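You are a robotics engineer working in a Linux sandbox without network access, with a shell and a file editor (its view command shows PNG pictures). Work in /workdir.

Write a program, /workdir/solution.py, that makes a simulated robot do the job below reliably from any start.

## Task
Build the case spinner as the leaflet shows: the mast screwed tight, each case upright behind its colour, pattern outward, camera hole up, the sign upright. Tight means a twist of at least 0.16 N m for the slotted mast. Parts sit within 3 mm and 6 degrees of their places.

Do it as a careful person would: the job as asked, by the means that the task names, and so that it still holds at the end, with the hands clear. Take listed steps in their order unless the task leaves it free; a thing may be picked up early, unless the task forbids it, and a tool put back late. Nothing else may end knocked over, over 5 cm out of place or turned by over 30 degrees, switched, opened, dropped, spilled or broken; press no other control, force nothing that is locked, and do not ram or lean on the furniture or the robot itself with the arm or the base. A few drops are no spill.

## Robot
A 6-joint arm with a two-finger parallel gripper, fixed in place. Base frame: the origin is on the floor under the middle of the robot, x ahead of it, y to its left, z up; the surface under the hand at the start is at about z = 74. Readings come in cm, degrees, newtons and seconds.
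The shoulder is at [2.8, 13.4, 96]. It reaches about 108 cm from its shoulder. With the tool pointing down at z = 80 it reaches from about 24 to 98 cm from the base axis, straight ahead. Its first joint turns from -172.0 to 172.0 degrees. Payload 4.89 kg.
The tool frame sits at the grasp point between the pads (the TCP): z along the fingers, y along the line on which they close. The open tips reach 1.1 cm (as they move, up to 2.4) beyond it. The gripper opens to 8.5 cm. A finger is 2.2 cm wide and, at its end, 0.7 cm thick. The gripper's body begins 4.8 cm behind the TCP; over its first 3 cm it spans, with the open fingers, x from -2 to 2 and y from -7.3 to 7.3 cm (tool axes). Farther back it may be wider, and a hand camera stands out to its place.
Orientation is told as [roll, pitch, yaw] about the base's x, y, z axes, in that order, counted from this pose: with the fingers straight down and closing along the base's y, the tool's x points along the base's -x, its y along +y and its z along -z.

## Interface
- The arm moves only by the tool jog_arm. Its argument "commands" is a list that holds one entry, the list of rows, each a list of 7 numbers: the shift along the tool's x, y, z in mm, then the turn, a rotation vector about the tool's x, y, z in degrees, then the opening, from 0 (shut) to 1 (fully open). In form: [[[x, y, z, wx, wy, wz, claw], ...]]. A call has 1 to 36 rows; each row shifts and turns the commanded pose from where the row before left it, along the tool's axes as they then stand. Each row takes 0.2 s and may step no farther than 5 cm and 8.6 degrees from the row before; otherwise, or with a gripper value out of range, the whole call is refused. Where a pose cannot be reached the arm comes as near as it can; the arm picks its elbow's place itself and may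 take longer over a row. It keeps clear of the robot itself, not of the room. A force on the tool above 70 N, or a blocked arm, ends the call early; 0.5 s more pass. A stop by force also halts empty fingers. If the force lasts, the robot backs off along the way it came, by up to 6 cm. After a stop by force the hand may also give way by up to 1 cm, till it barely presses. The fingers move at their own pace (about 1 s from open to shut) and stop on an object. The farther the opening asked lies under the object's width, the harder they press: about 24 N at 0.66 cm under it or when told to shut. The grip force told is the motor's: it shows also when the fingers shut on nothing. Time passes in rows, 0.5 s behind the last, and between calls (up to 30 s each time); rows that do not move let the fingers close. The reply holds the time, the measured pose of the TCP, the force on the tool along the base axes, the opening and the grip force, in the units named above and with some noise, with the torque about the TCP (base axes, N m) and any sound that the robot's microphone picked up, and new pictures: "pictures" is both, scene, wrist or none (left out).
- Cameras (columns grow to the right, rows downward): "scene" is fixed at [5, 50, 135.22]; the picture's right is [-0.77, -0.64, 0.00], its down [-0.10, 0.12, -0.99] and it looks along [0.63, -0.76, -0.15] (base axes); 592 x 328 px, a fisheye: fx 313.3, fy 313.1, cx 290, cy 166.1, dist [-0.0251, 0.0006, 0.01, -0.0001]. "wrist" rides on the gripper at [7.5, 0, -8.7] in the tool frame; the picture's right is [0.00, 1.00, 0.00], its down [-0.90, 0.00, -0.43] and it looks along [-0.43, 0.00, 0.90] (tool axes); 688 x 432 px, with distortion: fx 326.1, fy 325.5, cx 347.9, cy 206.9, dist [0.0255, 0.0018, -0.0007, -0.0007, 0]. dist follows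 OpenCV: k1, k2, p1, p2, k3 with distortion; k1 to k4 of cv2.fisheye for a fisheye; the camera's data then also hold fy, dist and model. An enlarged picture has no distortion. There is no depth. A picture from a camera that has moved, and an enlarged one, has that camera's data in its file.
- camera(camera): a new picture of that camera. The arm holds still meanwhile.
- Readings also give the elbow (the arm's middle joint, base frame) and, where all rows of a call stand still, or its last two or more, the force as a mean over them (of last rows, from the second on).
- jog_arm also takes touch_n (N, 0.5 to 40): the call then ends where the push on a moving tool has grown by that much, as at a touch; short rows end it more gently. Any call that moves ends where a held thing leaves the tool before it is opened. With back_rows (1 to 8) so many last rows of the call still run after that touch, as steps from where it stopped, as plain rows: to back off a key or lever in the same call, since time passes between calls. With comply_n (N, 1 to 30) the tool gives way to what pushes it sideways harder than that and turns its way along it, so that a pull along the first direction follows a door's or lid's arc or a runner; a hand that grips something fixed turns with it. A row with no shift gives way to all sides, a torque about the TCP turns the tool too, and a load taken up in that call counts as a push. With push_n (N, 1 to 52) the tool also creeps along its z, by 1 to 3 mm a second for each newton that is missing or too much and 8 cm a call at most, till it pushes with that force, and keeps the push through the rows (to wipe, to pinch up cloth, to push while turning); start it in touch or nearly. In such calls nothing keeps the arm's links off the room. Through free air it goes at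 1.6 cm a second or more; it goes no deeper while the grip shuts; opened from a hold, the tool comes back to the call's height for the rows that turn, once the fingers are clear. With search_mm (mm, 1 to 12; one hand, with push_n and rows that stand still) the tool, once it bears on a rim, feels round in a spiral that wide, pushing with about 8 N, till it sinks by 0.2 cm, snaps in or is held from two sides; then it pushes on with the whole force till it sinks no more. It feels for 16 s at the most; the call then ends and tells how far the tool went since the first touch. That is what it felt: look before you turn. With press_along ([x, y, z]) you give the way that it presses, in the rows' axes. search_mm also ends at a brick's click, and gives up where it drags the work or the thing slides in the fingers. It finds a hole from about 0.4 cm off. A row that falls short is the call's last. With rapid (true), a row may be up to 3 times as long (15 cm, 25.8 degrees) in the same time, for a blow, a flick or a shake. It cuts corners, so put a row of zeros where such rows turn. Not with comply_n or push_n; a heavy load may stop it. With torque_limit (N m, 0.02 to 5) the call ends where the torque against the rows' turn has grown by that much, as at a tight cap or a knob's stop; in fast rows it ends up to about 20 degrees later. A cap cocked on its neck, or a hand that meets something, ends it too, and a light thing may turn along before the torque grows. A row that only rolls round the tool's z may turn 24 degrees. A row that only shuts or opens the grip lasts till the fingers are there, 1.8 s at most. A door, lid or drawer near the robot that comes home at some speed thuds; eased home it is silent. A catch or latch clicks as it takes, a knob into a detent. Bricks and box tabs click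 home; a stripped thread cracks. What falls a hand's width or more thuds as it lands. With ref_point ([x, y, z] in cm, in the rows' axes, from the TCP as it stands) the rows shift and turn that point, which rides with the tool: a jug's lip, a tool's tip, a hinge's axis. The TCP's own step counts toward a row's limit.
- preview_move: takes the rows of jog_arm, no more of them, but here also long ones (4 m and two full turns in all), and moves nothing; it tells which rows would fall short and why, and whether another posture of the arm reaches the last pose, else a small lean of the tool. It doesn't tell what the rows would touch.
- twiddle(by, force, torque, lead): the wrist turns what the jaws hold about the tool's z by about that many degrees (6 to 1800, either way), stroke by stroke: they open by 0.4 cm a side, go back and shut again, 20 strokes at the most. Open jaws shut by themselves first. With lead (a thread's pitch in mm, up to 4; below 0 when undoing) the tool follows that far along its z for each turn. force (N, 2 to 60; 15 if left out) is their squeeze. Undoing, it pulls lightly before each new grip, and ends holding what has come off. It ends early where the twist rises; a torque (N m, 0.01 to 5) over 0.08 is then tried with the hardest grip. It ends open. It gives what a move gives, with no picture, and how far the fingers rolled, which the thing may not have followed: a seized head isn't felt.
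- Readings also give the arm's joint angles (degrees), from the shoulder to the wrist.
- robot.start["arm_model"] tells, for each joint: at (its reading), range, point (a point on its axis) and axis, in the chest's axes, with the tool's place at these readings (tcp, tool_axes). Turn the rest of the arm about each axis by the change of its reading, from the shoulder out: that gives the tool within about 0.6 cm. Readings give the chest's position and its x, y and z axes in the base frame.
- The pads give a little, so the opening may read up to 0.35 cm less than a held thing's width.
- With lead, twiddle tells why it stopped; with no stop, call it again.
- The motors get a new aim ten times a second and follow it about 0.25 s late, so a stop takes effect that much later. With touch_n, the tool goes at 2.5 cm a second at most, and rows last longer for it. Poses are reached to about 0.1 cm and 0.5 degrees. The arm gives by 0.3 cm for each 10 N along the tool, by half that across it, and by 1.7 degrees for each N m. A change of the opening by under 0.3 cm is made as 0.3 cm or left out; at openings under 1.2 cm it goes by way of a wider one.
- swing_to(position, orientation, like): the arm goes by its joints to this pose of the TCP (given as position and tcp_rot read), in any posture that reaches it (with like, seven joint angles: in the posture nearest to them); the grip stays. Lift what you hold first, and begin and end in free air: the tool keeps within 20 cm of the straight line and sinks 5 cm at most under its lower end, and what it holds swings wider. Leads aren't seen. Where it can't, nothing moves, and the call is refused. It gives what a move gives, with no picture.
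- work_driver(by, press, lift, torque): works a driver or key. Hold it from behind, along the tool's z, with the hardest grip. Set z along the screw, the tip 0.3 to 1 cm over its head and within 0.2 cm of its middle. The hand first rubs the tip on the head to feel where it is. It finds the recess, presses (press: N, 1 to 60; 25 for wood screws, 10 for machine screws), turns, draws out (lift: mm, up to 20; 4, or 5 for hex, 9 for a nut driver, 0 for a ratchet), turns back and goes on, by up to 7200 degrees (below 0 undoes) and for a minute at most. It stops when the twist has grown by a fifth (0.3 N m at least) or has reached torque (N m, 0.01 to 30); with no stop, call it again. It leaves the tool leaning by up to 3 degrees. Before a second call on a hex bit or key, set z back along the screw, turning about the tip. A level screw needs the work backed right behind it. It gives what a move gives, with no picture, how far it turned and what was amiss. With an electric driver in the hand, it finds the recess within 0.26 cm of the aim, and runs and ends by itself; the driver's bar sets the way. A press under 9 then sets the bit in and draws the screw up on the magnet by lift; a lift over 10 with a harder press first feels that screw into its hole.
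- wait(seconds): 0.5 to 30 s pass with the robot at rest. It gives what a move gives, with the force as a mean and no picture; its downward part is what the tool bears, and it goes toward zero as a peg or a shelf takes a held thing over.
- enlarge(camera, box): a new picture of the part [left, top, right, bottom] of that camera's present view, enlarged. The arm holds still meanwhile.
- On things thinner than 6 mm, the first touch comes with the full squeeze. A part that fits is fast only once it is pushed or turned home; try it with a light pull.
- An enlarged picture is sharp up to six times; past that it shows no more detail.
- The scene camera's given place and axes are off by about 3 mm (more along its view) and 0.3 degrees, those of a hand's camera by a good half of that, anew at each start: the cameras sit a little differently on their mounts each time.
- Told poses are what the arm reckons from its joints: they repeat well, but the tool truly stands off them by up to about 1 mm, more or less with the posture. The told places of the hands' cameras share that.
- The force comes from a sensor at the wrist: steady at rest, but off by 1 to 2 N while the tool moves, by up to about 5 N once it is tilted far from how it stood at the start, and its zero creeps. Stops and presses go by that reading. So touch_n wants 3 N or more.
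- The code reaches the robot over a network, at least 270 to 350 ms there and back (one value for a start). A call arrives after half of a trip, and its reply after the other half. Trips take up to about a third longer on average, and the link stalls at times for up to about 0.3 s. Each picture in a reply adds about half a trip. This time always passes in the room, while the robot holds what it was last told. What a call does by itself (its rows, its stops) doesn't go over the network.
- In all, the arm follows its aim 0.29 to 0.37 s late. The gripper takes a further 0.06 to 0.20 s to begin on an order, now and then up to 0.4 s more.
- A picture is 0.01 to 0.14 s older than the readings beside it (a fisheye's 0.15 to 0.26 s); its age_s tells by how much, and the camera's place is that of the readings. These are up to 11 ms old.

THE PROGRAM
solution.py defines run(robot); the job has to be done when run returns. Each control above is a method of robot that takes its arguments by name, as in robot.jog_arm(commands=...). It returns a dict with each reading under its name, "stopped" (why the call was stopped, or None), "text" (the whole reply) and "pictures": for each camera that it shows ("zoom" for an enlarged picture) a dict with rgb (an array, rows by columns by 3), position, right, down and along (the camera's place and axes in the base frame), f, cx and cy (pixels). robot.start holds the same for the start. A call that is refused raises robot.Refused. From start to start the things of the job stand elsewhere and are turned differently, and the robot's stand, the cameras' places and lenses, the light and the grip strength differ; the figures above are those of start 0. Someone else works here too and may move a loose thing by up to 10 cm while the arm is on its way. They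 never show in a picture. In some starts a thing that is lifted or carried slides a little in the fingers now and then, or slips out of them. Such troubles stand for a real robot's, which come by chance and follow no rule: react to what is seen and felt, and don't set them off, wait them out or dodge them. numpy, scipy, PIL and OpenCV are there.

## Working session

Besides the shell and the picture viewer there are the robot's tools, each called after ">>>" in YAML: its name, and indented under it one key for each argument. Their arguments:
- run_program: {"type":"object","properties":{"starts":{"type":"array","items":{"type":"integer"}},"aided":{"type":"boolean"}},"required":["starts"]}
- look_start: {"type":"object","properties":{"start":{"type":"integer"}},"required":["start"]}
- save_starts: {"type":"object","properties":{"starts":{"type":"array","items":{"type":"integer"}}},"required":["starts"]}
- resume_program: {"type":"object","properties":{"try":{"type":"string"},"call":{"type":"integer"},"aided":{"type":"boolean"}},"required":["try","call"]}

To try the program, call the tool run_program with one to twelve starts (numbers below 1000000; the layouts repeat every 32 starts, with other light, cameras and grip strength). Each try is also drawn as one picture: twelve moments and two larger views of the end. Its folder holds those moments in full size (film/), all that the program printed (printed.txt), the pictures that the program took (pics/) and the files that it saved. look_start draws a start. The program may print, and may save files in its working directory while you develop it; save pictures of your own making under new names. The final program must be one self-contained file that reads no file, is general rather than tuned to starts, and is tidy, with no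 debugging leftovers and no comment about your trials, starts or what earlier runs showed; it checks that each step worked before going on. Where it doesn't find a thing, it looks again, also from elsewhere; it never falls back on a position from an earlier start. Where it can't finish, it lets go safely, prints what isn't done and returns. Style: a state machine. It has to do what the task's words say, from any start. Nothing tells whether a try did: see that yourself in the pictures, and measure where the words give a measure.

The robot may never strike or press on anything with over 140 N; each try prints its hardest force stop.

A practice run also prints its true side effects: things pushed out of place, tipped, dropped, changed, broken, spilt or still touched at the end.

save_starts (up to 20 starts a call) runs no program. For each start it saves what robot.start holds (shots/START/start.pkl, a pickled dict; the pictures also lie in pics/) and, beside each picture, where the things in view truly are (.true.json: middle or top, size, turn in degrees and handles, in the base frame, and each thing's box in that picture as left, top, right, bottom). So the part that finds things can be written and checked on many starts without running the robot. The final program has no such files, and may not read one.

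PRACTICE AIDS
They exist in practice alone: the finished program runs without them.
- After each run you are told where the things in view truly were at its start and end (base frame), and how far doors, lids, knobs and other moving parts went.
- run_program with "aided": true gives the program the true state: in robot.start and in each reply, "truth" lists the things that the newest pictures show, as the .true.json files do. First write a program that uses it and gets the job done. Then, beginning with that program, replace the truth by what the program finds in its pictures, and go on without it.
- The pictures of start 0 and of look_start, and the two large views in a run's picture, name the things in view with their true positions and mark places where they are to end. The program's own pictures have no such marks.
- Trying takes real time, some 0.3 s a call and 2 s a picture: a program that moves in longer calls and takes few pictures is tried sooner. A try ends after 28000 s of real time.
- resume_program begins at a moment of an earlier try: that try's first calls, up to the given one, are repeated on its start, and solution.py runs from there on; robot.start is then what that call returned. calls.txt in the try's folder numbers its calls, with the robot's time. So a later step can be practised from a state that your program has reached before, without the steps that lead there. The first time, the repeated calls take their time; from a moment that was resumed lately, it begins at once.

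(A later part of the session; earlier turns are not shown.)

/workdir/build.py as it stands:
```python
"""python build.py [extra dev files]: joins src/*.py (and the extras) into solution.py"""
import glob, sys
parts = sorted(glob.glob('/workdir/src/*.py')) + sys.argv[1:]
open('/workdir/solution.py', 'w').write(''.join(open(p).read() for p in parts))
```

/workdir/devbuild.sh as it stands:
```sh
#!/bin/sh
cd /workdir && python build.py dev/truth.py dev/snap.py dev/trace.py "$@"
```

>>> run_program:
  starts: [504,503,491,505,510,494,497,499,482,508,509,493]

```text
start 504: the program ran to its end; ended at 994 s after 371 calls; force stops 0; side effects: none; picture: runs/037_start504/film.png
truly, at the start (base frame, cm): wide bearing ring middle [60.5, -2.2, 75.2], turned -95.0 degrees; small collar middle [71.0, 15.0, 75.2], turned -90.0 degrees; case holder middle [55.7, -23.8, 77.0], turned 109.0 degrees; orange flower case middle [85.8, 21.5, 82.3], turned -90.0 degrees; case holder middle [91.8, -40.3, 77.0], turned -157.0 degrees; green star case middle [85.8, -30.5, 82.3], turned -90.0 degrees; case holder middle [60.5, -35.1, 77.8], turned 108.0 degrees; blue dragon case middle [85.8, 33.5, 82.3], turned -90.0 degrees; case holder middle [70.7, -26.5, 77.8], turned 114.0 degrees; pink dotted case middle [85.8, -18.5, 82.3], turned -90.0 degrees; spinner disc middle [63.0, 32.1, 76.1], turned 68.0 degrees; shop sign middle [78.0, -26.5, 77.8], turned -90.0 degrees; slotted mast middle [78.0, -12.5, 82.7], turned -90.0 degrees; spinner foot middle [74.5, 1.5, 78.4], turned -90.0 degrees; spinner work mat middle [74.5, 1.5, 75.6], turned -90.0 degrees
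truly, at the end (base frame, cm): small collar middle [74.5, 1.5, 79.9], turned -84.0 degrees; case holder middle [77.6, -3.4, 80.3], turned 33.0 degrees; orange flower case middle [77.7, -3.5, 85.8], turned 33.0 degrees; case holder middle [79.4, 4.6, 80.3], turned 123.0 degrees; green star case middle [79.5, 4.8, 85.8], turned 123.0 degrees; case holder middle [71.3, 6.3, 80.3], turned -148.0 degrees; blue dragon case middle [71.1, 6.6, 85.8], turned -148.0 degrees; case holder middle [69.6, -1.7, 80.3], turned -57.0 degrees; pink dotted case middle [69.4, -1.9, 85.8], turned -57.0 degrees; spinner disc middle [74.5, 1.5, 78.2], turned 33.0 degrees; shop sign middle [74.5, 1.4, 97.7], turned -83.0 degrees; slotted mast middle [74.5, 1.5, 88.4], turned -83.0 degrees; spinner work mat middle [74.5, 1.5, 75.6], turned -90.0 degrees; leaflet middle [104.0, 1.5, 87.3], turned -90.0 degrees; black dummy phone middle [102.3, 6.1, 143.5], turned -92.0 degrees; white dummy phone middle [102.3, 14.7, 143.5], turned -87.0 degrees
Done: the ring on the post
Done: the disc on the post
Done: the collar on the post
Done: the mast on the post
Done: the holder behind blue
Done: the holder behind pink
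Done: the holder behind orange
Done: the holder behind green
Done: the pink case in its holder
Done: the blue case in its holder
Done: the orange case in its holder
Done: the green case in its holder
Done: the sign in the slot
The case spinner is built.

start 503: the program ran to its end; ended at 1197 s after 445 calls; force stops 0; side effects: none; picture: runs/037_start503/film.png
truly, at the start (base frame, cm): wide bearing ring middle [55.1, 9.7, 75.2], turned 33.0 degrees; small collar middle [66.0, 14.0, 75.2], turned -22.0 degrees; case holder middle [58.0, -17.5, 77.8], turned -90.0 degrees; orange flower case middle [80.8, 21.5, 82.3], turned -90.0 degrees; case holder middle [82.4, -37.1, 77.8], turned -180.0 degrees; green star case middle [80.8, -30.5, 82.3], turned -90.0 degrees; case holder middle [54.3, -17.0, 77.8], turned 93.0 degrees; blue dragon case middle [80.8, 33.5, 82.3], turned -90.0 degrees; case holder middle [64.6, -27.7, 77.8], turned 39.0 degrees; pink dotted case middle [80.8, -18.5, 82.3], turned -90.0 degrees; spinner disc middle [65.0, 29.5, 76.1], turned -70.0 degrees; shop sign middle [73.0, -26.5, 77.8], turned -90.0 degrees; slotted mast middle [73.0, -12.5, 82.7], turned -90.0 degrees
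truly, at the end (base frame, cm): small collar middle [69.5, 1.5, 79.9], turned 9.0 degrees; case holder middle [63.7, 1.5, 80.3], turned -90.0 degrees; orange flower case middle [63.4, 1.5, 85.8], turned -90.0 degrees; case holder middle [69.5, 7.3, 80.3], turned -180.0 degrees; green star case middle [69.6, -4.6, 85.8], turned 1.0 degrees; case holder middle [75.3, 1.6, 80.3], turned 90.0 degrees; blue dragon case middle [75.6, 1.5, 85.8], turned 90.0 degrees; case holder middle [69.6, -4.3, 80.3], turned 1.0 degrees; pink dotted case middle [69.6, 7.6, 85.8], turned -180.0 degrees; spinner disc middle [69.5, 1.5, 78.2], turned -90.0 degrees; shop sign middle [69.5, 1.5, 97.7], turned -79.0 degrees; slotted mast middle [69.5, 1.5, 88.4], turned -79.0 degrees; spinner work mat middle [69.5, 1.5, 75.6], turned -90.0 degrees; leaflet middle [103.2, 5.9, 87.3], turned -90.0 degrees; black dummy phone middle [97.3, 6.1, 143.5], turned -92.0 degrees; white dummy phone middle [97.3, 14.7, 143.5], turned -87.0 degrees
Done: the ring on the post
Done: the disc on the post
Done: the collar on the post
Done: the mast on the post
Done: the holder behind green
Done: the holder behind pink
Done: the holder behind blue
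Done: the holder behind orange
Done: the green case in its holder
Done: the pink case in its holder
Trouble in state LOWER: the blue case does not go into its place
Done: the orange case in its holder
Done: the blue case in its holder
Done: the sign in the slot
The case spinner is built.

start 491: the program ran to its end; ended at 958 s after 366 calls; force stops 0; side effects: none; picture: runs/037_start491/film.png
truly, at the start (base frame, cm): wide bearing ring middle [46.1, 7.0, 75.2], turned -58.0 degrees; small collar middle [57.5, 18.7, 75.2], turned 2.0 degrees; case holder middle [69.5, -32.4, 77.8], turned 0.0 degrees; orange flower case middle [70.8, 26.5, 82.3], turned -90.0 degrees; case holder middle [47.3, -7.8, 77.8], turned 85.0 degrees; green star case middle [70.8, -25.5, 82.3], turned -90.0 degrees; case holder middle [52.8, -8.3, 77.8], turned 76.0 degrees; blue dragon case middle [70.8, 38.5, 82.3], turned -90.0 degrees; case holder middle [53.0, -25.8, 77.8], turned -15.0 degrees; pink dotted case middle [70.8, -13.5, 82.3], turned -90.0 degrees; spinner disc middle [51.4, 36.9, 76.1], turned -111.0 degrees; shop sign middle [63.0, -21.5, 77.8], turned -90.0 degrees; slotted mast middle [63.0, -7.5, 82.7], turned -90.0 degrees
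truly, at the end (base frame, cm): small collar middle [59.5, 6.5, 79.9], turned 62.0 degrees; case holder middle [62.4, 1.4, 80.3], turned 29.0 degrees; orange flower case middle [56.5, 11.9, 85.8], turned -151.0 degrees; case holder middle [56.7, 11.5, 80.3], turned -151.0 degrees; green star case middle [54.2, 3.4, 85.8], turned -61.0 degrees; case holder middle [64.6, 9.3, 80.3], turned 119.0 degrees; blue dragon case middle [62.6, 1.2, 85.8], turned 29.0 degrees; case holder middle [54.4, 3.6, 80.3], turned -61.0 degrees; pink dotted case middle [64.8, 9.5, 85.8], turned 119.0 degrees; spinner disc middle [59.5, 6.5, 78.2], turned -150.0 degrees; shop sign middle [59.5, 6.6, 97.7], turned -83.0 degrees; slotted mast middle [59.5, 6.5, 88.4], turned -83.0 degrees; spinner work mat middle [59.5, 6.5, 75.6], turned -90.0 degrees; leaflet middle [93.3, 6.1, 87.3], turned -91.0 degrees
Done: the ring on the post
Done: the disc on the post
Done: the collar on the post
Done: the mast on the post
Done: the holder behind blue
Done: the holder behind green
Done: the holder behind pink
Done: the holder behind orange
Done: the green case in its holder
Done: the orange case in its holder
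Done: the blue case in its holder
Done: the pink case in its holder
Done: the sign in the slot
The case spinner is built.

start 505: the program ran to its end; ended at 944 s after 356 calls; force stops 0; side effects: none; picture: runs/037_start505/film.png
truly, at the start (base frame, cm): wide bearing ring middle [65.8, 9.4, 75.2], turned -94.0 degrees; small collar middle [76.0, 25.0, 75.2], turned -90.0 degrees; case holder middle [64.1, 1.8, 77.8], turned -7.0 degrees; orange flower case middle [90.8, 31.5, 82.3], turned -90.0 degrees; case holder middle [65.2, -24.0, 77.8], turned 5.0 degrees; green star case middle [90.8, -20.5, 82.3], turned -90.0 degrees; case holder middle [87.5, -27.0, 77.8], turned 1.0 degrees; blue dragon case middle [90.8, 43.5, 82.3], turned -90.0 degrees; case holder middle [77.9, -16.5, 77.8], turned -79.0 degrees; pink dotted case middle [90.8, -8.5, 82.3], turned -90.0 degrees; spinner disc middle [75.0, 39.5, 76.1], turned -70.0 degrees; shop sign middle [83.0, -16.5, 77.8], turned -90.0 degrees; slotted mast middle [83.0, -2.5, 82.7], turned -90.0 degrees
truly, at the end (base frame, cm): small collar middle [79.5, 11.5, 79.9], turned -62.0 degrees; case holder middle [79.5, 5.7, 80.3], turned 0.0 degrees; orange flower case middle [73.4, 11.7, 85.8], turned -91.0 degrees; case holder middle [73.7, 11.6, 80.3], turned -91.0 degrees; green star case middle [79.6, 5.4, 85.8], turned 0.0 degrees; case holder middle [85.3, 11.5, 80.3], turned 89.0 degrees; blue dragon case middle [85.6, 11.5, 85.8], turned 89.0 degrees; case holder middle [79.5, 17.3, 80.3], turned 179.0 degrees; pink dotted case middle [79.5, 17.6, 85.8], turned 179.0 degrees; spinner disc middle [79.5, 11.5, 78.2], turned -90.0 degrees; shop sign middle [79.5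, 11.4, 97.7], turned -84.0 degrees; slotted mast middle [79.5, 11.5, 88.4], turned -84.0 degrees; spinner work mat middle [79.5, 11.5, 75.6], turned -90.0 degrees; leaflet middle [109.0, 11.5, 87.3], turned -90.0 degrees; black dummy phone middle [107.3, 16.1, 143.5], turned -92.0 degrees; white dummy phone middle [107.3, 24.7, 143.5], turned -87.0 degrees
Done: the ring on the post
Done: the disc on the post
Done: the collar on the post
Done: the mast on the post
Done: the holder behind green
Done: the holder behind orange
Done: the holder behind pink
Done: the holder behind blue
Done: the green case in its holder
Done: the pink case in its holder
Done: the orange case in its holder
Done: the blue case in its holder
Done: the sign in the slot
The case spinner is built.

start 510: the program ran to its end; ended at 1019 s after 387 calls; force stops 0; side effects: none; picture: runs/037_start510/film.png
truly, at the start (base frame, cm): wide bearing ring middle [46.1, 9.6, 75.2], turned -149.0 degrees; small collar middle [56.0, 25.0, 75.2], turned -90.0 degrees; case holder middle [51.5, -34.3, 77.0], turned 12.0 degrees; orange flower case middle [70.8, 31.5, 82.3], turned -90.0 degrees; case holder middle [72.7, -27.5, 77.8], turned -3.0 degrees; green star case middle [70.8, -20.5, 82.3], turned -90.0 degrees; case holder middle [47.6, -9.8, 77.8], turned -123.0 degrees; blue dragon case middle [70.8, 43.5, 82.3], turned -90.0 degrees; case holder middle [55.0, -20.5, 77.8], turned -90.0 degrees; pink dotted case middle [70.8, -8.5, 82.3], turned -90.0 degrees; spinner disc middle [55.0, 39.5, 76.1], turned -70.0 degrees; shop sign middle [63.0, -16.5, 77.8], turned -90.0 degrees; slotted mast middle [63.0, -2.5, 82.7], turned -90.0 degrees; spinner foot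 middle [59.5, 11.5, 78.4], turned -90.0 degrees; spinner work mat middle [59.5, 11.5, 75.6], turned -90.0 degrees
truly, at the end (base frame, cm): small collar middle [59.5, 11.5, 79.9], turned -58.0 degrees; case holder middle [53.8, 11.1, 80.3], turned -87.0 degrees; orange flower case middle [53.4, 11.2, 85.8], turned -87.0 degrees; case holder middle [65.3, 11.8, 80.3], turned 93.0 degrees; green star case middle [59.9, 5.4, 85.8], turned 3.0 degrees; case holder middle [59.2, 17.3, 80.3], turned -177.0 degrees; blue dragon case middle [65.7, 11.9, 85.8], turned 93.0 degrees; case holder middle [59.9, 5.7, 80.3], turned 3.0 degrees; pink dotted case middle [59.2, 17.6, 85.8], turned -177.0 degrees; spinner disc middle [59.5, 11.5, 78.2], turned -87.0 degrees; shop sign middle [59.5, 11.6, 97.7], turned -82.0 degrees; slotted mast middle [59.5, 11.5, 88.4], turned -82.0 degrees; spinner foot middle [59.5, 11.5, 78.4], turned -90.0 degrees; spinner work mat middle [59.5, 11.5, 75.6], turned -90.0 degrees; leaflet middle [93.4, 15.6, 87.3], turned -89.0 degrees; black dummy phone middle [87.3, 16.1, 143.5], turned -92.0 degrees
Done: the ring on the post
Done: the disc on the post
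Done: the collar on the post
Done: the mast on the post
Done: the holder behind green
Done: the holder behind pink
Done: the holder behind orange
Trouble in state TAKE: the holder slipped out of the fingers
Done: the holder behind blue
Done: the green case in its holder
Done: the pink case in its holder
Done: the orange case in its holder
Done: the blue case in its holder
Done: the sign in the slot
The case spinner is built.

start 494: the program ran to its end; ended at 1087 s after 385 calls; force stops 0; side effects: none; picture: runs/037_start494/film.png
truly, at the start (base frame, cm): wide bearing ring middle [78.6, 14.2, 75.2], turned 131.0 degrees; small collar middle [61.0, 25.0, 75.2], turned -90.0 degrees; case holder middle [50.8, -32.5, 74.9], turned 7.0 degrees; orange flower case middle [75.8, 31.5, 82.3], turned -90.0 degrees; case holder middle [49.3, -22.2, 77.8], turned -25.0 degrees; green star case middle [75.8, -20.5, 82.3], turned -90.0 degrees; case holder middle [62.6, -4.4, 77.8], turned 75.0 degrees; blue dragon case middle [75.8, 43.5, 82.3], turned -90.0 degrees; case holder middle [63.4, -15.2, 77.8], turned -62.0 degrees; pink dotted case middle [75.8, -8.5, 82.3], turned -90.0 degrees; spinner disc middle [60.0, 39.5, 76.1], turned -70.0 degrees; shop sign middle [68.0, -16.5, 77.8], turned -90.0 degrees; slotted mast middle [68.0, -2.5, 82.7], turned -90.0 degrees; spinner foot middle [64.5, 11.5, 78.4], turned -90.0 degrees; spinner work mat middle [64.5, 11.5, 75.6], turned -90.0 degrees
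truly, at the end (base frame, cm): small collar middle [64.6, 11.4, 79.9], turned -64.0 degrees; case holder middle [70.4, 11.2, 80.3], turned 88.0 degrees; orange flower case middle [58.6, 11.5, 85.8], turned -93.0 degrees; case holder middle [64.3, 5.6, 80.3], turned -2.0 degrees; green star case middle [64.4, 5.3, 85.8], turned -2.0 degrees; case holder middle [64.8, 17.2, 80.3], turned 178.0 degrees; blue dragon case middle [70.7, 11.2, 85.8], turned 88.0 degrees; case holder middle [58.8, 11.6, 80.3], turned -93.0 degrees; pink dotted case middle [64.9, 17.6, 85.8], turned 178.0 degrees; spinner disc middle [64.6, 11.4, 78.2], turned -92.0 degrees; shop sign middle [64.6, 11.5, 97.7], turned 47.0 degrees; slotted mast middle [64.6, 11.5, 88.4], turned -133.0 degrees; spinner work mat middle [64.5, 11.5, 75.6], turned -90.0 degrees; small pink argyle case middle [92.3, 6.9, 143.4], turned -92.0 degrees
truly, parts that move: brown carton right bottom flap turns from 90 (shut) to 0 (open) degrees: -0 at the start, -0 to -0 on the way, -0 at the end
Done: the ring on the post
Done: the disc on the post
Done: the collar on the post
Done: the mast on the post
Done: the holder behind green
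Done: the holder behind orange
Done: the holder behind pink
Done: the holder behind blue
Done: the green case in its holder
Done: the pink case in its holder
Done: the blue case in its holder
Done: the orange case in its holder
Done: the sign in the slot
The case spinner is built.

start 497: the program ran to its end; ended at 1067 s after 392 calls; force stops 0; side effects: none; picture: runs/037_start497/film.png
truly, at the start (base frame, cm): wide bearing ring middle [84.9, 3.4, 75.2], turned -79.0 degrees; small collar middle [66.0, 15.0, 75.2], turned -90.0 degrees; case holder middle [54.9, -23.7, 77.8], turned -2.0 degrees; orange flower case middle [80.8, 21.5, 82.3], turned -90.0 degrees; case holder middle [59.2, -34.9, 77.8], turned -104.0 degrees; green star case middle [80.8, -30.5, 82.3], turned -90.0 degrees; case holder middle [54.4, 5.8, 77.8], turned 153.0 degrees; blue dragon case middle [80.8, 33.5, 82.3], turned -90.0 degrees; case holder middle [68.1, -23.5, 77.8], turned -100.0 degrees; pink dotted case middle [80.8, -18.5, 82.3], turned -90.0 degrees; spinner disc middle [65.0, 29.5, 76.1], turned -70.0 degrees; shop sign middle [73.0, -26.5, 77.8], turned -90.0 degrees; slotted mast middle [73.0, -12.5, 82.7], turned -90.0 degrees; spinner foot middle [69.5, 1.5, 78.4], turned -90.0 degrees; spinner work mat middle [69.5, 1.5, 75.6], turned -90.0 degrees
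truly, at the end (base frame, cm): small collar middle [69.5, 1.5, 79.9], turned -86.0 degrees; case holder middle [69.7, -4.3, 80.3], turned 3.0 degrees; orange flower case middle [63.4, 1.2, 85.8], turned -88.0 degrees; case holder middle [63.7, 1.3, 80.3], turned -88.0 degrees; green star case middle [69.7, -4.6, 85.8], turned 3.0 degrees; case holder middle [69.3, 7.3, 80.3], turned -178.0 degrees; blue dragon case middle [75.6, 1.7, 85.8], turned 92.0 degrees; case holder middle [75.3, 1.7, 80.3], turned 92.0 degrees; pink dotted case middle [69.4, 7.7, 85.8], turned -178.0 degrees; spinner disc middle [69.5, 1.5, 78.2], turned -88.0 degrees; shop sign middle [69.5, 1.4, 97.7], turned -81.0 degrees; slotted mast middle [69.5, 1.5, 88.4], turned -81.0 degrees; spinner foot middle [69.5, 1.5, 78.4], turned -90.0 degrees; spinner work mat middle [69.5, 1.5, 75.6], turned -90.0 degrees; leaflet middle [99.0, 1.5, 87.3], turned -90.0 degrees; black dummy phone middle [97.3, 6.1, 143.5], turned -92.0 degrees
Done: the ring on the post
Trouble in state CARRY: the disc slipped out of the fingers
Done: the disc on the post
Done: the collar on the post
Done: the mast on the post
Done: the holder behind pink
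Done: the holder behind green
Done: the holder behind orange
Done: the holder behind blue
Done: the green case in its holder
Done: the pink case in its holder
Done: the blue case in its holder
Done: the orange case in its holder
Done: the sign in the slot
The case spinner is built.

start 499: the program ran to its end; ended at 1076 s after 410 calls; force stops 0; side effects: none; picture: runs/037_start499/film.png
truly, at the start (base frame, cm): wide bearing ring middle [87.7, 6.8, 75.2], turned 176.0 degrees; small collar middle [71.0, 25.0, 75.2], turned -90.0 degrees; case holder middle [60.7, -14.3, 77.8], turned -27.0 degrees; orange flower case middle [85.8, 31.5, 82.3], turned -90.0 degrees; case holder middle [60.5, -23.3, 77.8], turned 1.0 degrees; green star case middle [85.8, -20.5, 82.3], turned -90.0 degrees; case holder middle [60.3, -1.9, 77.8], turned -36.0 degrees; blue dragon case middle [85.8, 43.5, 82.3], turned -90.0 degrees; case holder middle [70.0, -20.5, 77.8], turned -90.0 degrees; pink dotted case middle [85.8, -8.5, 82.3], turned -90.0 degrees; spinner disc middle [68.3, 41.7, 76.1], turned 41.0 degrees; shop sign middle [78.0, -16.5, 77.8], turned -90.0 degrees; slotted mast middle [78.0, -2.5, 82.7], turned -90.0 degrees; spinner foot middle [74.5, 11.5, 78.4], turned -90.0 degrees; spinner work mat middle [74.5, 11.5, 75.6], turned -90.0 degrees
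truly, at the end (base frame, cm): small collar middle [74.5, 11.5, 79.9], turned -64.0 degrees; case holder middle [77.0, 6.2, 80.3], turned 26.0 degrees; orange flower case middle [77.2, 5.9, 85.8], turned 26.0 degrees; case holder middle [72.0, 16.7, 80.3], turned -154.0 degrees; green star case middle [80.0, 14.2, 85.8], turned 116.0 degrees; case holder middle [69.2, 9.0, 80.3], turned -64.0 degrees; blue dragon case middle [71.7, 16.9, 85.8], turned -154.0 degrees; case holder middle [79.7, 14.0, 80.3], turned 116.0 degrees; pink dotted case middle [69.0, 8.8, 85.8], turned -64.0 degrees; spinner disc middle [74.5, 11.5, 78.2], turned 26.0 degrees; shop sign middle [74.5, 11.4, 97.7], turned -85.0 degrees; slotted mast middle [74.5, 11.5, 88.4], turned -85.0 degrees; spinner work mat middle [74.5, 11.5, 75.6], turned -90.0 degrees; leaflet middle [104.0, 11.5, 87.3], turned -90.0 degrees
Done: the ring on the post
Done: the disc on the post
Done: the collar on the post
Done: the mast on the post
Done: the holder behind orange
Done: the holder behind pink
Done: the holder behind blue
Trouble in state CHECK: the holder behind green is not as it should be
Done: the holder behind green
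Done: the pink case in its holder
Done: the orange case in its holder
Done: the blue case in its holder
Done: the green case in its holder
Done: the sign in the slot
The case spinner is built.

start 482: the program ran to its end; ended at 1174 s after 459 calls; force stops 0; side effects: none; picture: runs/037_start482/film.png
truly, at the start (base frame, cm): wide bearing ring middle [61.0, 8.6, 75.2], turned -158.0 degrees; small collar middle [70.4, 17.9, 75.2], turned -69.0 degrees; case holder middle [68.8, -33.4, 77.8], turned -7.0 degrees; orange flower case middle [85.8, 26.5, 82.3], turned -90.0 degrees; case holder middle [61.2, -24.9, 77.8], turned 47.0 degrees; green star case middle [85.8, -25.5, 82.3], turned -90.0 degrees; case holder middle [54.5, -9.3, 74.9], turned 85.0 degrees; blue dragon case middle [85.8, 38.5, 82.3], turned -90.0 degrees; case holder middle [73.1, -21.7, 77.8], turned 89.0 degrees; pink dotted case middle [85.8, -13.5, 82.3], turned -90.0 degrees; spinner disc middle [63.2, 33.7, 76.1], turned 115.0 degrees; shop sign middle [78.0, -21.5, 77.8], turned -90.0 degrees; slotted mast middle [76.6, -5.5, 76.2], turned 174.0 degrees; spinner foot middle [74.5, 6.5, 78.4], turned -90.0 degrees; spinner work mat middle [74.5, 6.5, 75.6], turned -90.0 degrees
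truly, at the end (base frame, cm): small collar middle [74.6, 6.5, 79.9], turned 9.0 degrees; case holder middle [74.5, 0.7, 80.3], turned 0.0 degrees; orange flower case middle [80.7, 6.5, 85.8], turned 89.0 degrees; case holder middle [74.6, 12.3, 80.3], turned 179.0 degrees; green star case middle [74.5, 12.6, 85.8], turned 179.0 degrees; case holder middle [68.8, 6.6, 80.3], turned -91.0 degrees; blue dragon case middle [68.4, 6.6, 85.8], turned -91.0 degrees; case holder middle [80.4, 6.5, 80.3], turned 89.0 degrees; pink dotted case middle [74.5, 0.4, 85.8], turned 0.0 degrees; spinner disc middle [74.6, 6.5, 78.2], turned 90.0 degrees; shop sign middle [74.5, 6.5, 97.7], turned 17.0 degrees; slotted mast middle [74.5, 6.5, 88.4], turned -163.0 degrees; spinner foot middle [74.5, 6.5, 78.4], turned -91.0 degrees; spinner work mat middle [74.5, 6.5, 75.6], turned -90.0 degrees; leaflet middle [104.0, 6.5, 87.3], turned -90.0 degrees; small pink argyle case middle [102.3, 1.9, 143.4], turned -92.0 degrees
Trouble in state CARRY: the ring slipped out of the fingers
Done: the ring on the post
Done: the disc on the post
Done: the collar on the post
Done: the mast on the post
Done: the holder behind pink
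Done: the holder behind green
Done: the holder behind orange
Done: the holder behind blue
Done: the pink case in its holder
Done: the orange case in its holder
Done: the green case in its holder
Done: the blue case in its holder
Done: the sign in the slot
The case spinner is built.

start 508: the program ran to its end; ended at 1028 s after 399 calls; force stops 0; side effects: none; picture: runs/037_start508/film.png
truly, at the start (base frame, cm): wide bearing ring middle [60.4, 25.4, 75.2], turned -4.0 degrees; small collar middle [67.6, 27.5, 75.2], turned 95.0 degrees; case holder middle [66.4, 4.0, 77.8], turned -165.0 degrees; orange flower case middle [85.8, 36.5, 82.3], turned -90.0 degrees; case holder middle [55.7, 0.4, 77.0], turned 88.0 degrees; green star case middle [85.8, -15.5, 82.3], turned -90.0 degrees; case holder middle [54.4, 15.3, 75.1], turned 54.0 degrees; blue dragon case middle [85.8, 48.5, 82.3], turned -90.0 degrees; case holder middle [73.2, -13.9, 77.8], turned -122.0 degrees; pink dotted case middle [85.8, -3.5, 82.3], turned -90.0 degrees; spinner disc middle [64.6, 42.8, 76.1], turned -180.0 degrees; shop sign middle [78.0, -11.5, 77.8], turned -90.0 degrees; slotted mast middle [75.6, 2.8, 76.2], turned 139.0 degrees; spinner foot middle [74.5, 16.5, 78.4], turned -90.0 degrees; spinner work mat middle [74.5, 16.5, 75.6], turned -90.0 degrees
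truly, at the end (base frame, cm): small collar middle [74.5, 16.6, 79.9], turned 123.0 degrees; case holder middle [77.6, 21.5, 80.3], turned 149.0 degrees; orange flower case middle [77.8, 21.7, 85.8], turned 149.0 degrees; case holder middle [79.5, 13.6, 80.3], turned 59.0 degrees; green star case middle [69.3, 19.8, 85.8], turned -121.0 degrees; case holder middle [71.6, 11.6, 80.3], turned -31.0 degrees; blue dragon case middle [71.5, 11.3, 85.8], turned -31.0 degrees; case holder middle [69.6, 19.5, 80.3], turned -121.0 degrees; pink dotted case middle [79.8, 13.5, 85.8], turned 59.0 degrees; spinner disc middle [74.5, 16.6, 78.2], turned 149.0 degrees; shop sign middle [74.5, 16.5, 97.7], turned 4.0 degrees; slotted mast middle [74.5, 16.5, 88.4], turned 5.0 degrees; spinner work mat middle [74.5, 16.5, 75.6], turned -90.0 degrees; leaflet middle [104.0, 16.5, 87.3], turned -90.0 degrees
Done: the ring on the post
Done: the disc on the post
Done: the collar on the post
Done: the mast on the post
Done: the holder behind orange
Done: the holder behind green
Done: the holder behind pink
Done: the holder behind blue
Done: the pink case in its holder
Done: the green case in its holder
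Done: the orange case in its holder
Done: the blue case in its holder
Done: the sign in the slot
The case spinner is built.

start 509: the program ran to its end; ended at 1092 s after 403 calls; force stops 0; side effects: none; picture: runs/037_start509/film.png
truly, at the start (base frame, cm): wide bearing ring middle [51.2, 17.6, 75.2], turned 175.0 degrees; small collar middle [64.9, 19.5, 75.2], turned -180.0 degrees; case holder middle [56.3, -6.8, 77.8], turned 156.0 degrees; orange flower case middle [75.8, 26.5, 82.3], turned -90.0 degrees; case holder middle [45.7, -37.8, 74.9], turned 108.0 degrees; green star case middle [75.8, -25.5, 82.3], turned -90.0 degrees; case holder middle [46.1, -22.8, 77.0], turned 109.0 degrees; blue dragon case middle [75.8, 38.5, 82.3], turned -90.0 degrees; case holder middle [62.2, -26.1, 77.8], turned -145.0 degrees; pink dotted case middle [75.8, -13.5, 82.3], turned -90.0 degrees; spinner disc middle [53.3, 32.8, 76.1], turned -173.0 degrees; shop sign middle [68.0, -21.5, 77.8], turned -90.0 degrees; slotted mast middle [69.6, -6.4, 76.2], turned -3.0 degrees; spinner foot middle [64.5, 6.5, 78.4], turned -90.0 degrees; spinner work mat middle [64.5, 6.5, 75.6], turned -90.0 degrees
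truly, at the end (base frame, cm): small collar middle [64.3, 6.5, 79.9], turned 120.0 degrees; case holder middle [67.1, 11.5, 80.3], turned 150.0 degrees; orange flower case middle [67.3, 11.8, 85.8], turned 150.0 degrees; case holder middle [69.3, 3.7, 80.3], turned 61.0 degrees; green star case middle [58.9, 9.5, 85.8], turned -119.0 degrees; case holder middle [59.2, 9.3, 80.3], turned -119.0 degrees; blue dragon case middle [61.3, 1.1, 85.8], turned -29.0 degrees; case holder middle [61.4, 1.4, 80.3], turned -29.0 degrees; pink dotted case middle [69.7, 3.6, 85.8], turned 61.0 degrees; spinner disc middle [64.2, 6.5, 78.2], turned 151.0 degrees; shop sign middle [64.3, 6.5, 97.7], turned 0.0 degrees; slotted mast middle [64.3, 6.5, 88.4], turned -180.0 degrees; spinner work mat middle [64.5, 6.5, 75.6], turned -90.0 degrees; leaflet middle [98.8, 5.6, 87.3], turned -91.0 degrees; small pink argyle case middle [92.3, 1.9, 143.4], turned -92.0 degrees
Done: the ring on the post
Done: the disc on the post
Done: the collar on the post
Done: the mast on the post
Done: the holder behind orange
Done: the holder behind green
Done: the holder behind blue
Done: the holder behind pink
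Done: the orange case in its holder
Done: the blue case in its holder
Done: the pink case in its holder
Done: the green case in its holder
Done: the sign in the slot
The case spinner is built.

start 493: the program ran to its end; ended at 1082 s after 402 calls; force stops 0; side effects: none; picture: runs/037_start493/film.png
truly, at the start (base frame, cm): wide bearing ring middle [50.5, 27.8, 75.2], turned 57.0 degrees; small collar middle [62.0, 28.6, 75.2], turned 43.0 degrees; case holder middle [52.0, 0.6, 77.8], turned 12.0 degrees; orange flower case middle [75.8, 36.5, 82.3], turned -90.0 degrees; case holder middle [55.6, -20.5, 77.8], turned 121.0 degrees; green star case middle [75.8, -15.5, 82.3], turned -90.0 degrees; case holder middle [46.5, 12.8, 77.5], turned 44.0 degrees; blue dragon case middle [75.8, 48.5, 82.3], turned -90.0 degrees; case holder middle [63.6, -11.9, 77.8], turned 92.0 degrees; pink dotted case middle [75.8, -3.5, 82.3], turned -90.0 degrees; spinner disc middle [58.4, 46.7, 76.1], turned -107.0 degrees; shop sign middle [68.0, -11.5, 77.8], turned -90.0 degrees; slotted mast middle [68.0, 2.5, 82.7], turned -90.0 degrees; spinner foot middle [64.5, 16.5, 78.4], turned -90.0 degrees; spinner work mat middle [64.5, 16.5, 75.6], turned -90.0 degrees
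truly, at the end (base frame, cm): small collar middle [64.3, 16.4, 79.9], turned 106.0 degrees; case holder middle [69.3, 13.5, 80.3], turned 59.0 degrees; orange flower case middle [59.1, 19.6, 85.8], turned -121.0 degrees; case holder middle [67.3, 21.4, 80.3], turned 149.0 degrees; green star case middle [61.3, 11.1, 85.8], turned -30.0 degrees; case holder middle [61.4, 11.4, 80.3], turned -30.0 degrees; blue dragon case middle [69.6, 13.3, 85.8], turned 59.0 degrees; case holder middle [59.3, 19.3, 80.3], turned -121.0 degrees; pink dotted case middle [67.5, 21.6, 85.8], turned 149.0 degrees; spinner disc middle [64.3, 16.4, 78.2], turned -120.0 degrees; shop sign middle [64.3, 16.4, 97.7], turned -82.0 degrees; slotted mast middle [64.3, 16.4, 88.4], turned -82.0 degrees; spinner work mat middle [64.5, 16.5, 75.6], turned -90.0 degrees; leaflet middle [94.0, 16.5, 87.3], turned -90.0 degrees; black dummy phone middle [92.3, 21.1, 143.5], turned -92.0 degrees
Done: the ring on the post
Done: the disc on the post
Done: the collar on the post
Done: the mast on the post
Done: the holder behind pink
Done: the holder behind green
Done: the holder behind blue
Trouble in state CARRY: the holder slipped out of the fingers
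Done: the holder behind orange
Done: the green case in its holder
Done: the pink case in its holder
Done: the blue case in its holder
Done: the orange case in its holder
Done: the sign in the slot
The case spinner is built.
```

```bash
cd /workdir; python tmp/ends.py 037; cat tmp/ends.py
```

```text
import glob,sys,numpy as np
from PIL import Image,ImageDraw
runs=sorted(glob.glob(f'/workdir/runs/{sys.argv[1]}_*'))
W,H=330,330
M=Image.new('RGB',(4*W,H*((len(runs)+3)//4)))
for i,r in enumerate(runs):
    p=sorted(glob.glob(r+'/pics/*wrist.png'))[-2]
    im=Image.open(p).convert('RGB').crop((348-165,0,348+165,330))
    ImageDraw.Draw(im).text((3,3),r.split('/')[-1],fill=(255,255,0))
    M.paste(im,(W*(i%4),H*(i//4)))
M.save('/workdir/tmp/a.png')
```

View /workdir/tmp/a.png

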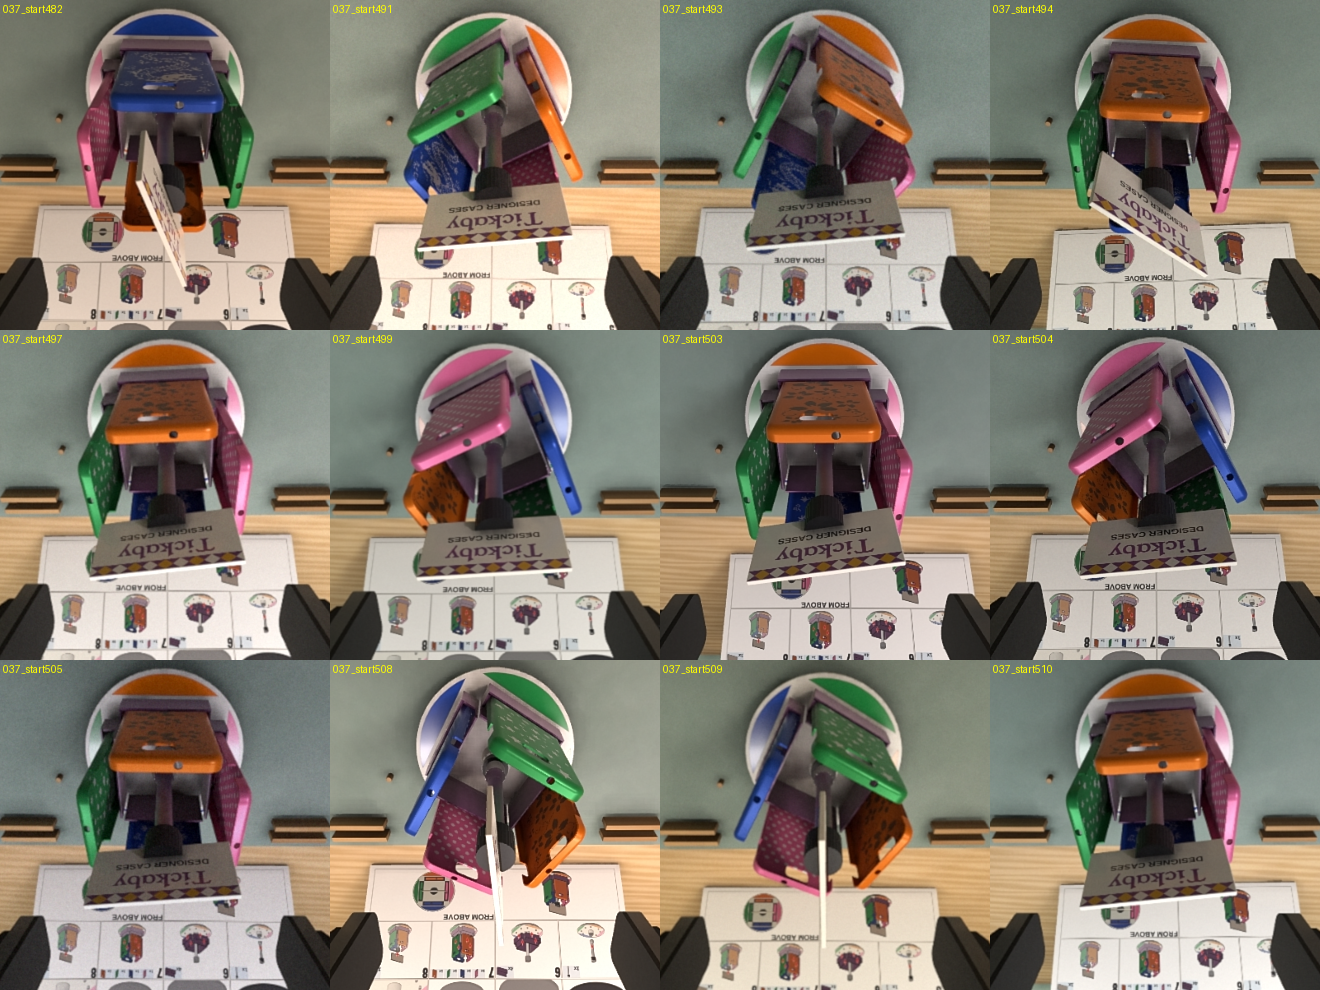

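```bash
cd /workdir; cat src/10_geometry.py | head -40; head -5 runs/037_start503/calls.txt | cut -c1-250; ls runs/037_start503/pics | wc -l; sed -n '318,400p' runs/037_start503/calls.txt | cut -c1-150
```

```text
"""Builds the phone case spinner that the leaflet shows.

The hand camera finds every part by fitting a model of its outline. A planner
picks a grasp that is in reach and clear of the other things both where the
part is taken and where it goes. A state machine takes the leaflet's steps in
their order and checks each one by eye before it goes on.

Lengths are in cm, angles in degrees, poses are 4 x 4 matrices in the base frame.
"""
import collections
import copy
import enum
import functools
import heapq
import itertools
import math

import cv2
import numpy as np
from scipy.linalg import block_diag
from scipy.spatial import ConvexHull
from scipy.spatial.transform import Rotation

UP = np.array([0.0, 0.0, 1.0])


class Trouble(Exception):
    """A step did not go as planned."""


# --------------------------------------------------------------------------
# Geometry
# --------------------------------------------------------------------------

def pose(axes=None, origin=(0, 0, 0)):
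    matrix = np.eye(4)
    if axes is not None:
        matrix[:3, :3] = axes
    matrix[:3, 3] = origin
    return matrix
1 3.5 s jog_arm
2 3.8 s camera
3 7.4 s jog_arm
4 7.7 s camera
5 11.7 s jog_arm
258
318 894.9 s jog_arm
319 902.9 s jog_arm
320 904.6 s jog_arm
321 905.9 s jog_arm
322 907.2 s jog_arm
323 907.6 s camera
324 909.6 s jog_arm
325 910.8 s jog_arm
326 912.4 s jog_arm
327 912.7 s camera
328 914.6 s jog_arm
329 916.4 s jog_arm
330 918.0 s jog_arm
331 920.8 s jog_arm
332 929.0 s jog_arm
333 929.4 s camera
334 931.8 s jog_arm
335 932.1 s camera
336 933.7 s jog_arm
337 941.8 s jog_arm
338 944.4 s jog_arm
339 947.2 s jog_arm
340 953.9 s jog_arm
341 954.3 s camera
342 955.8 s jog_arm
343 956.1 s camera
344 957.8 s jog_arm
345 965.5 s jog_arm
346 965.9 s camera
347 970.1 s jog_arm
348 972.2 s jog_arm
349 974.1 s jog_arm
350 976.1 s jog_arm
351 979.7 s jog_arm
352 981.7 s jog_arm
353 982.0 s camera
354 985.8 s jog_arm
355 986.2 s camera
356 990.0 s jog_arm
357 990.4 s camera
358 995.0 s jog_arm
359 995.3 s camera
360 998.7 s jog_arm
361 999.0 s camera
362 1001.2 s jog_arm
363 1003.5 s jog_arm
364 1008.5 s jog_arm
365 1008.9 s camera
366 1010.9 s jog_arm
367 1012.4 s jog_arm
368 1015.2 s jog_arm
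369 1024.2 s jog_arm
370 1025.5 s jog_arm
371 1025.9 s camera
372 1027.4 s jog_arm
373 1027.8 s camera
374 1029.3 s jog_arm
375 1037.5 s jog_arm
376 1039.6 s jog_arm
377 1041.3 s jog_arm
378 1043.3 s jog_arm
379 1045.1 s jog_arm
380 1047.5 s jog_arm
381 1049.5 s jog_arm
382 1049.9 s camera
383 1054.5 s jog_arm
384 1054.8 s camera
385 1058.7 s jog_arm
386 1059.0 s camera
387 1062.4 s jog_arm
388 1062.8 s camera
389 1065.1 s jog_arm
390 1067.3 s jog_arm
391 1072.4 s jog_arm
392 1072.7 s camera
393 1074.1 s jog_arm
394 1075.9 s jog_arm
395 1078.7 s jog_arm
396 1083.7 s jog_arm
397 1084.0 s camera
398 1085.6 s jog_arm
399 1086.0 s camera
400 1087.5 s jog_arm
```

```bash
cd /workdir; ./devbuild.sh; grep -c inject solution.py
```

```text
0
```

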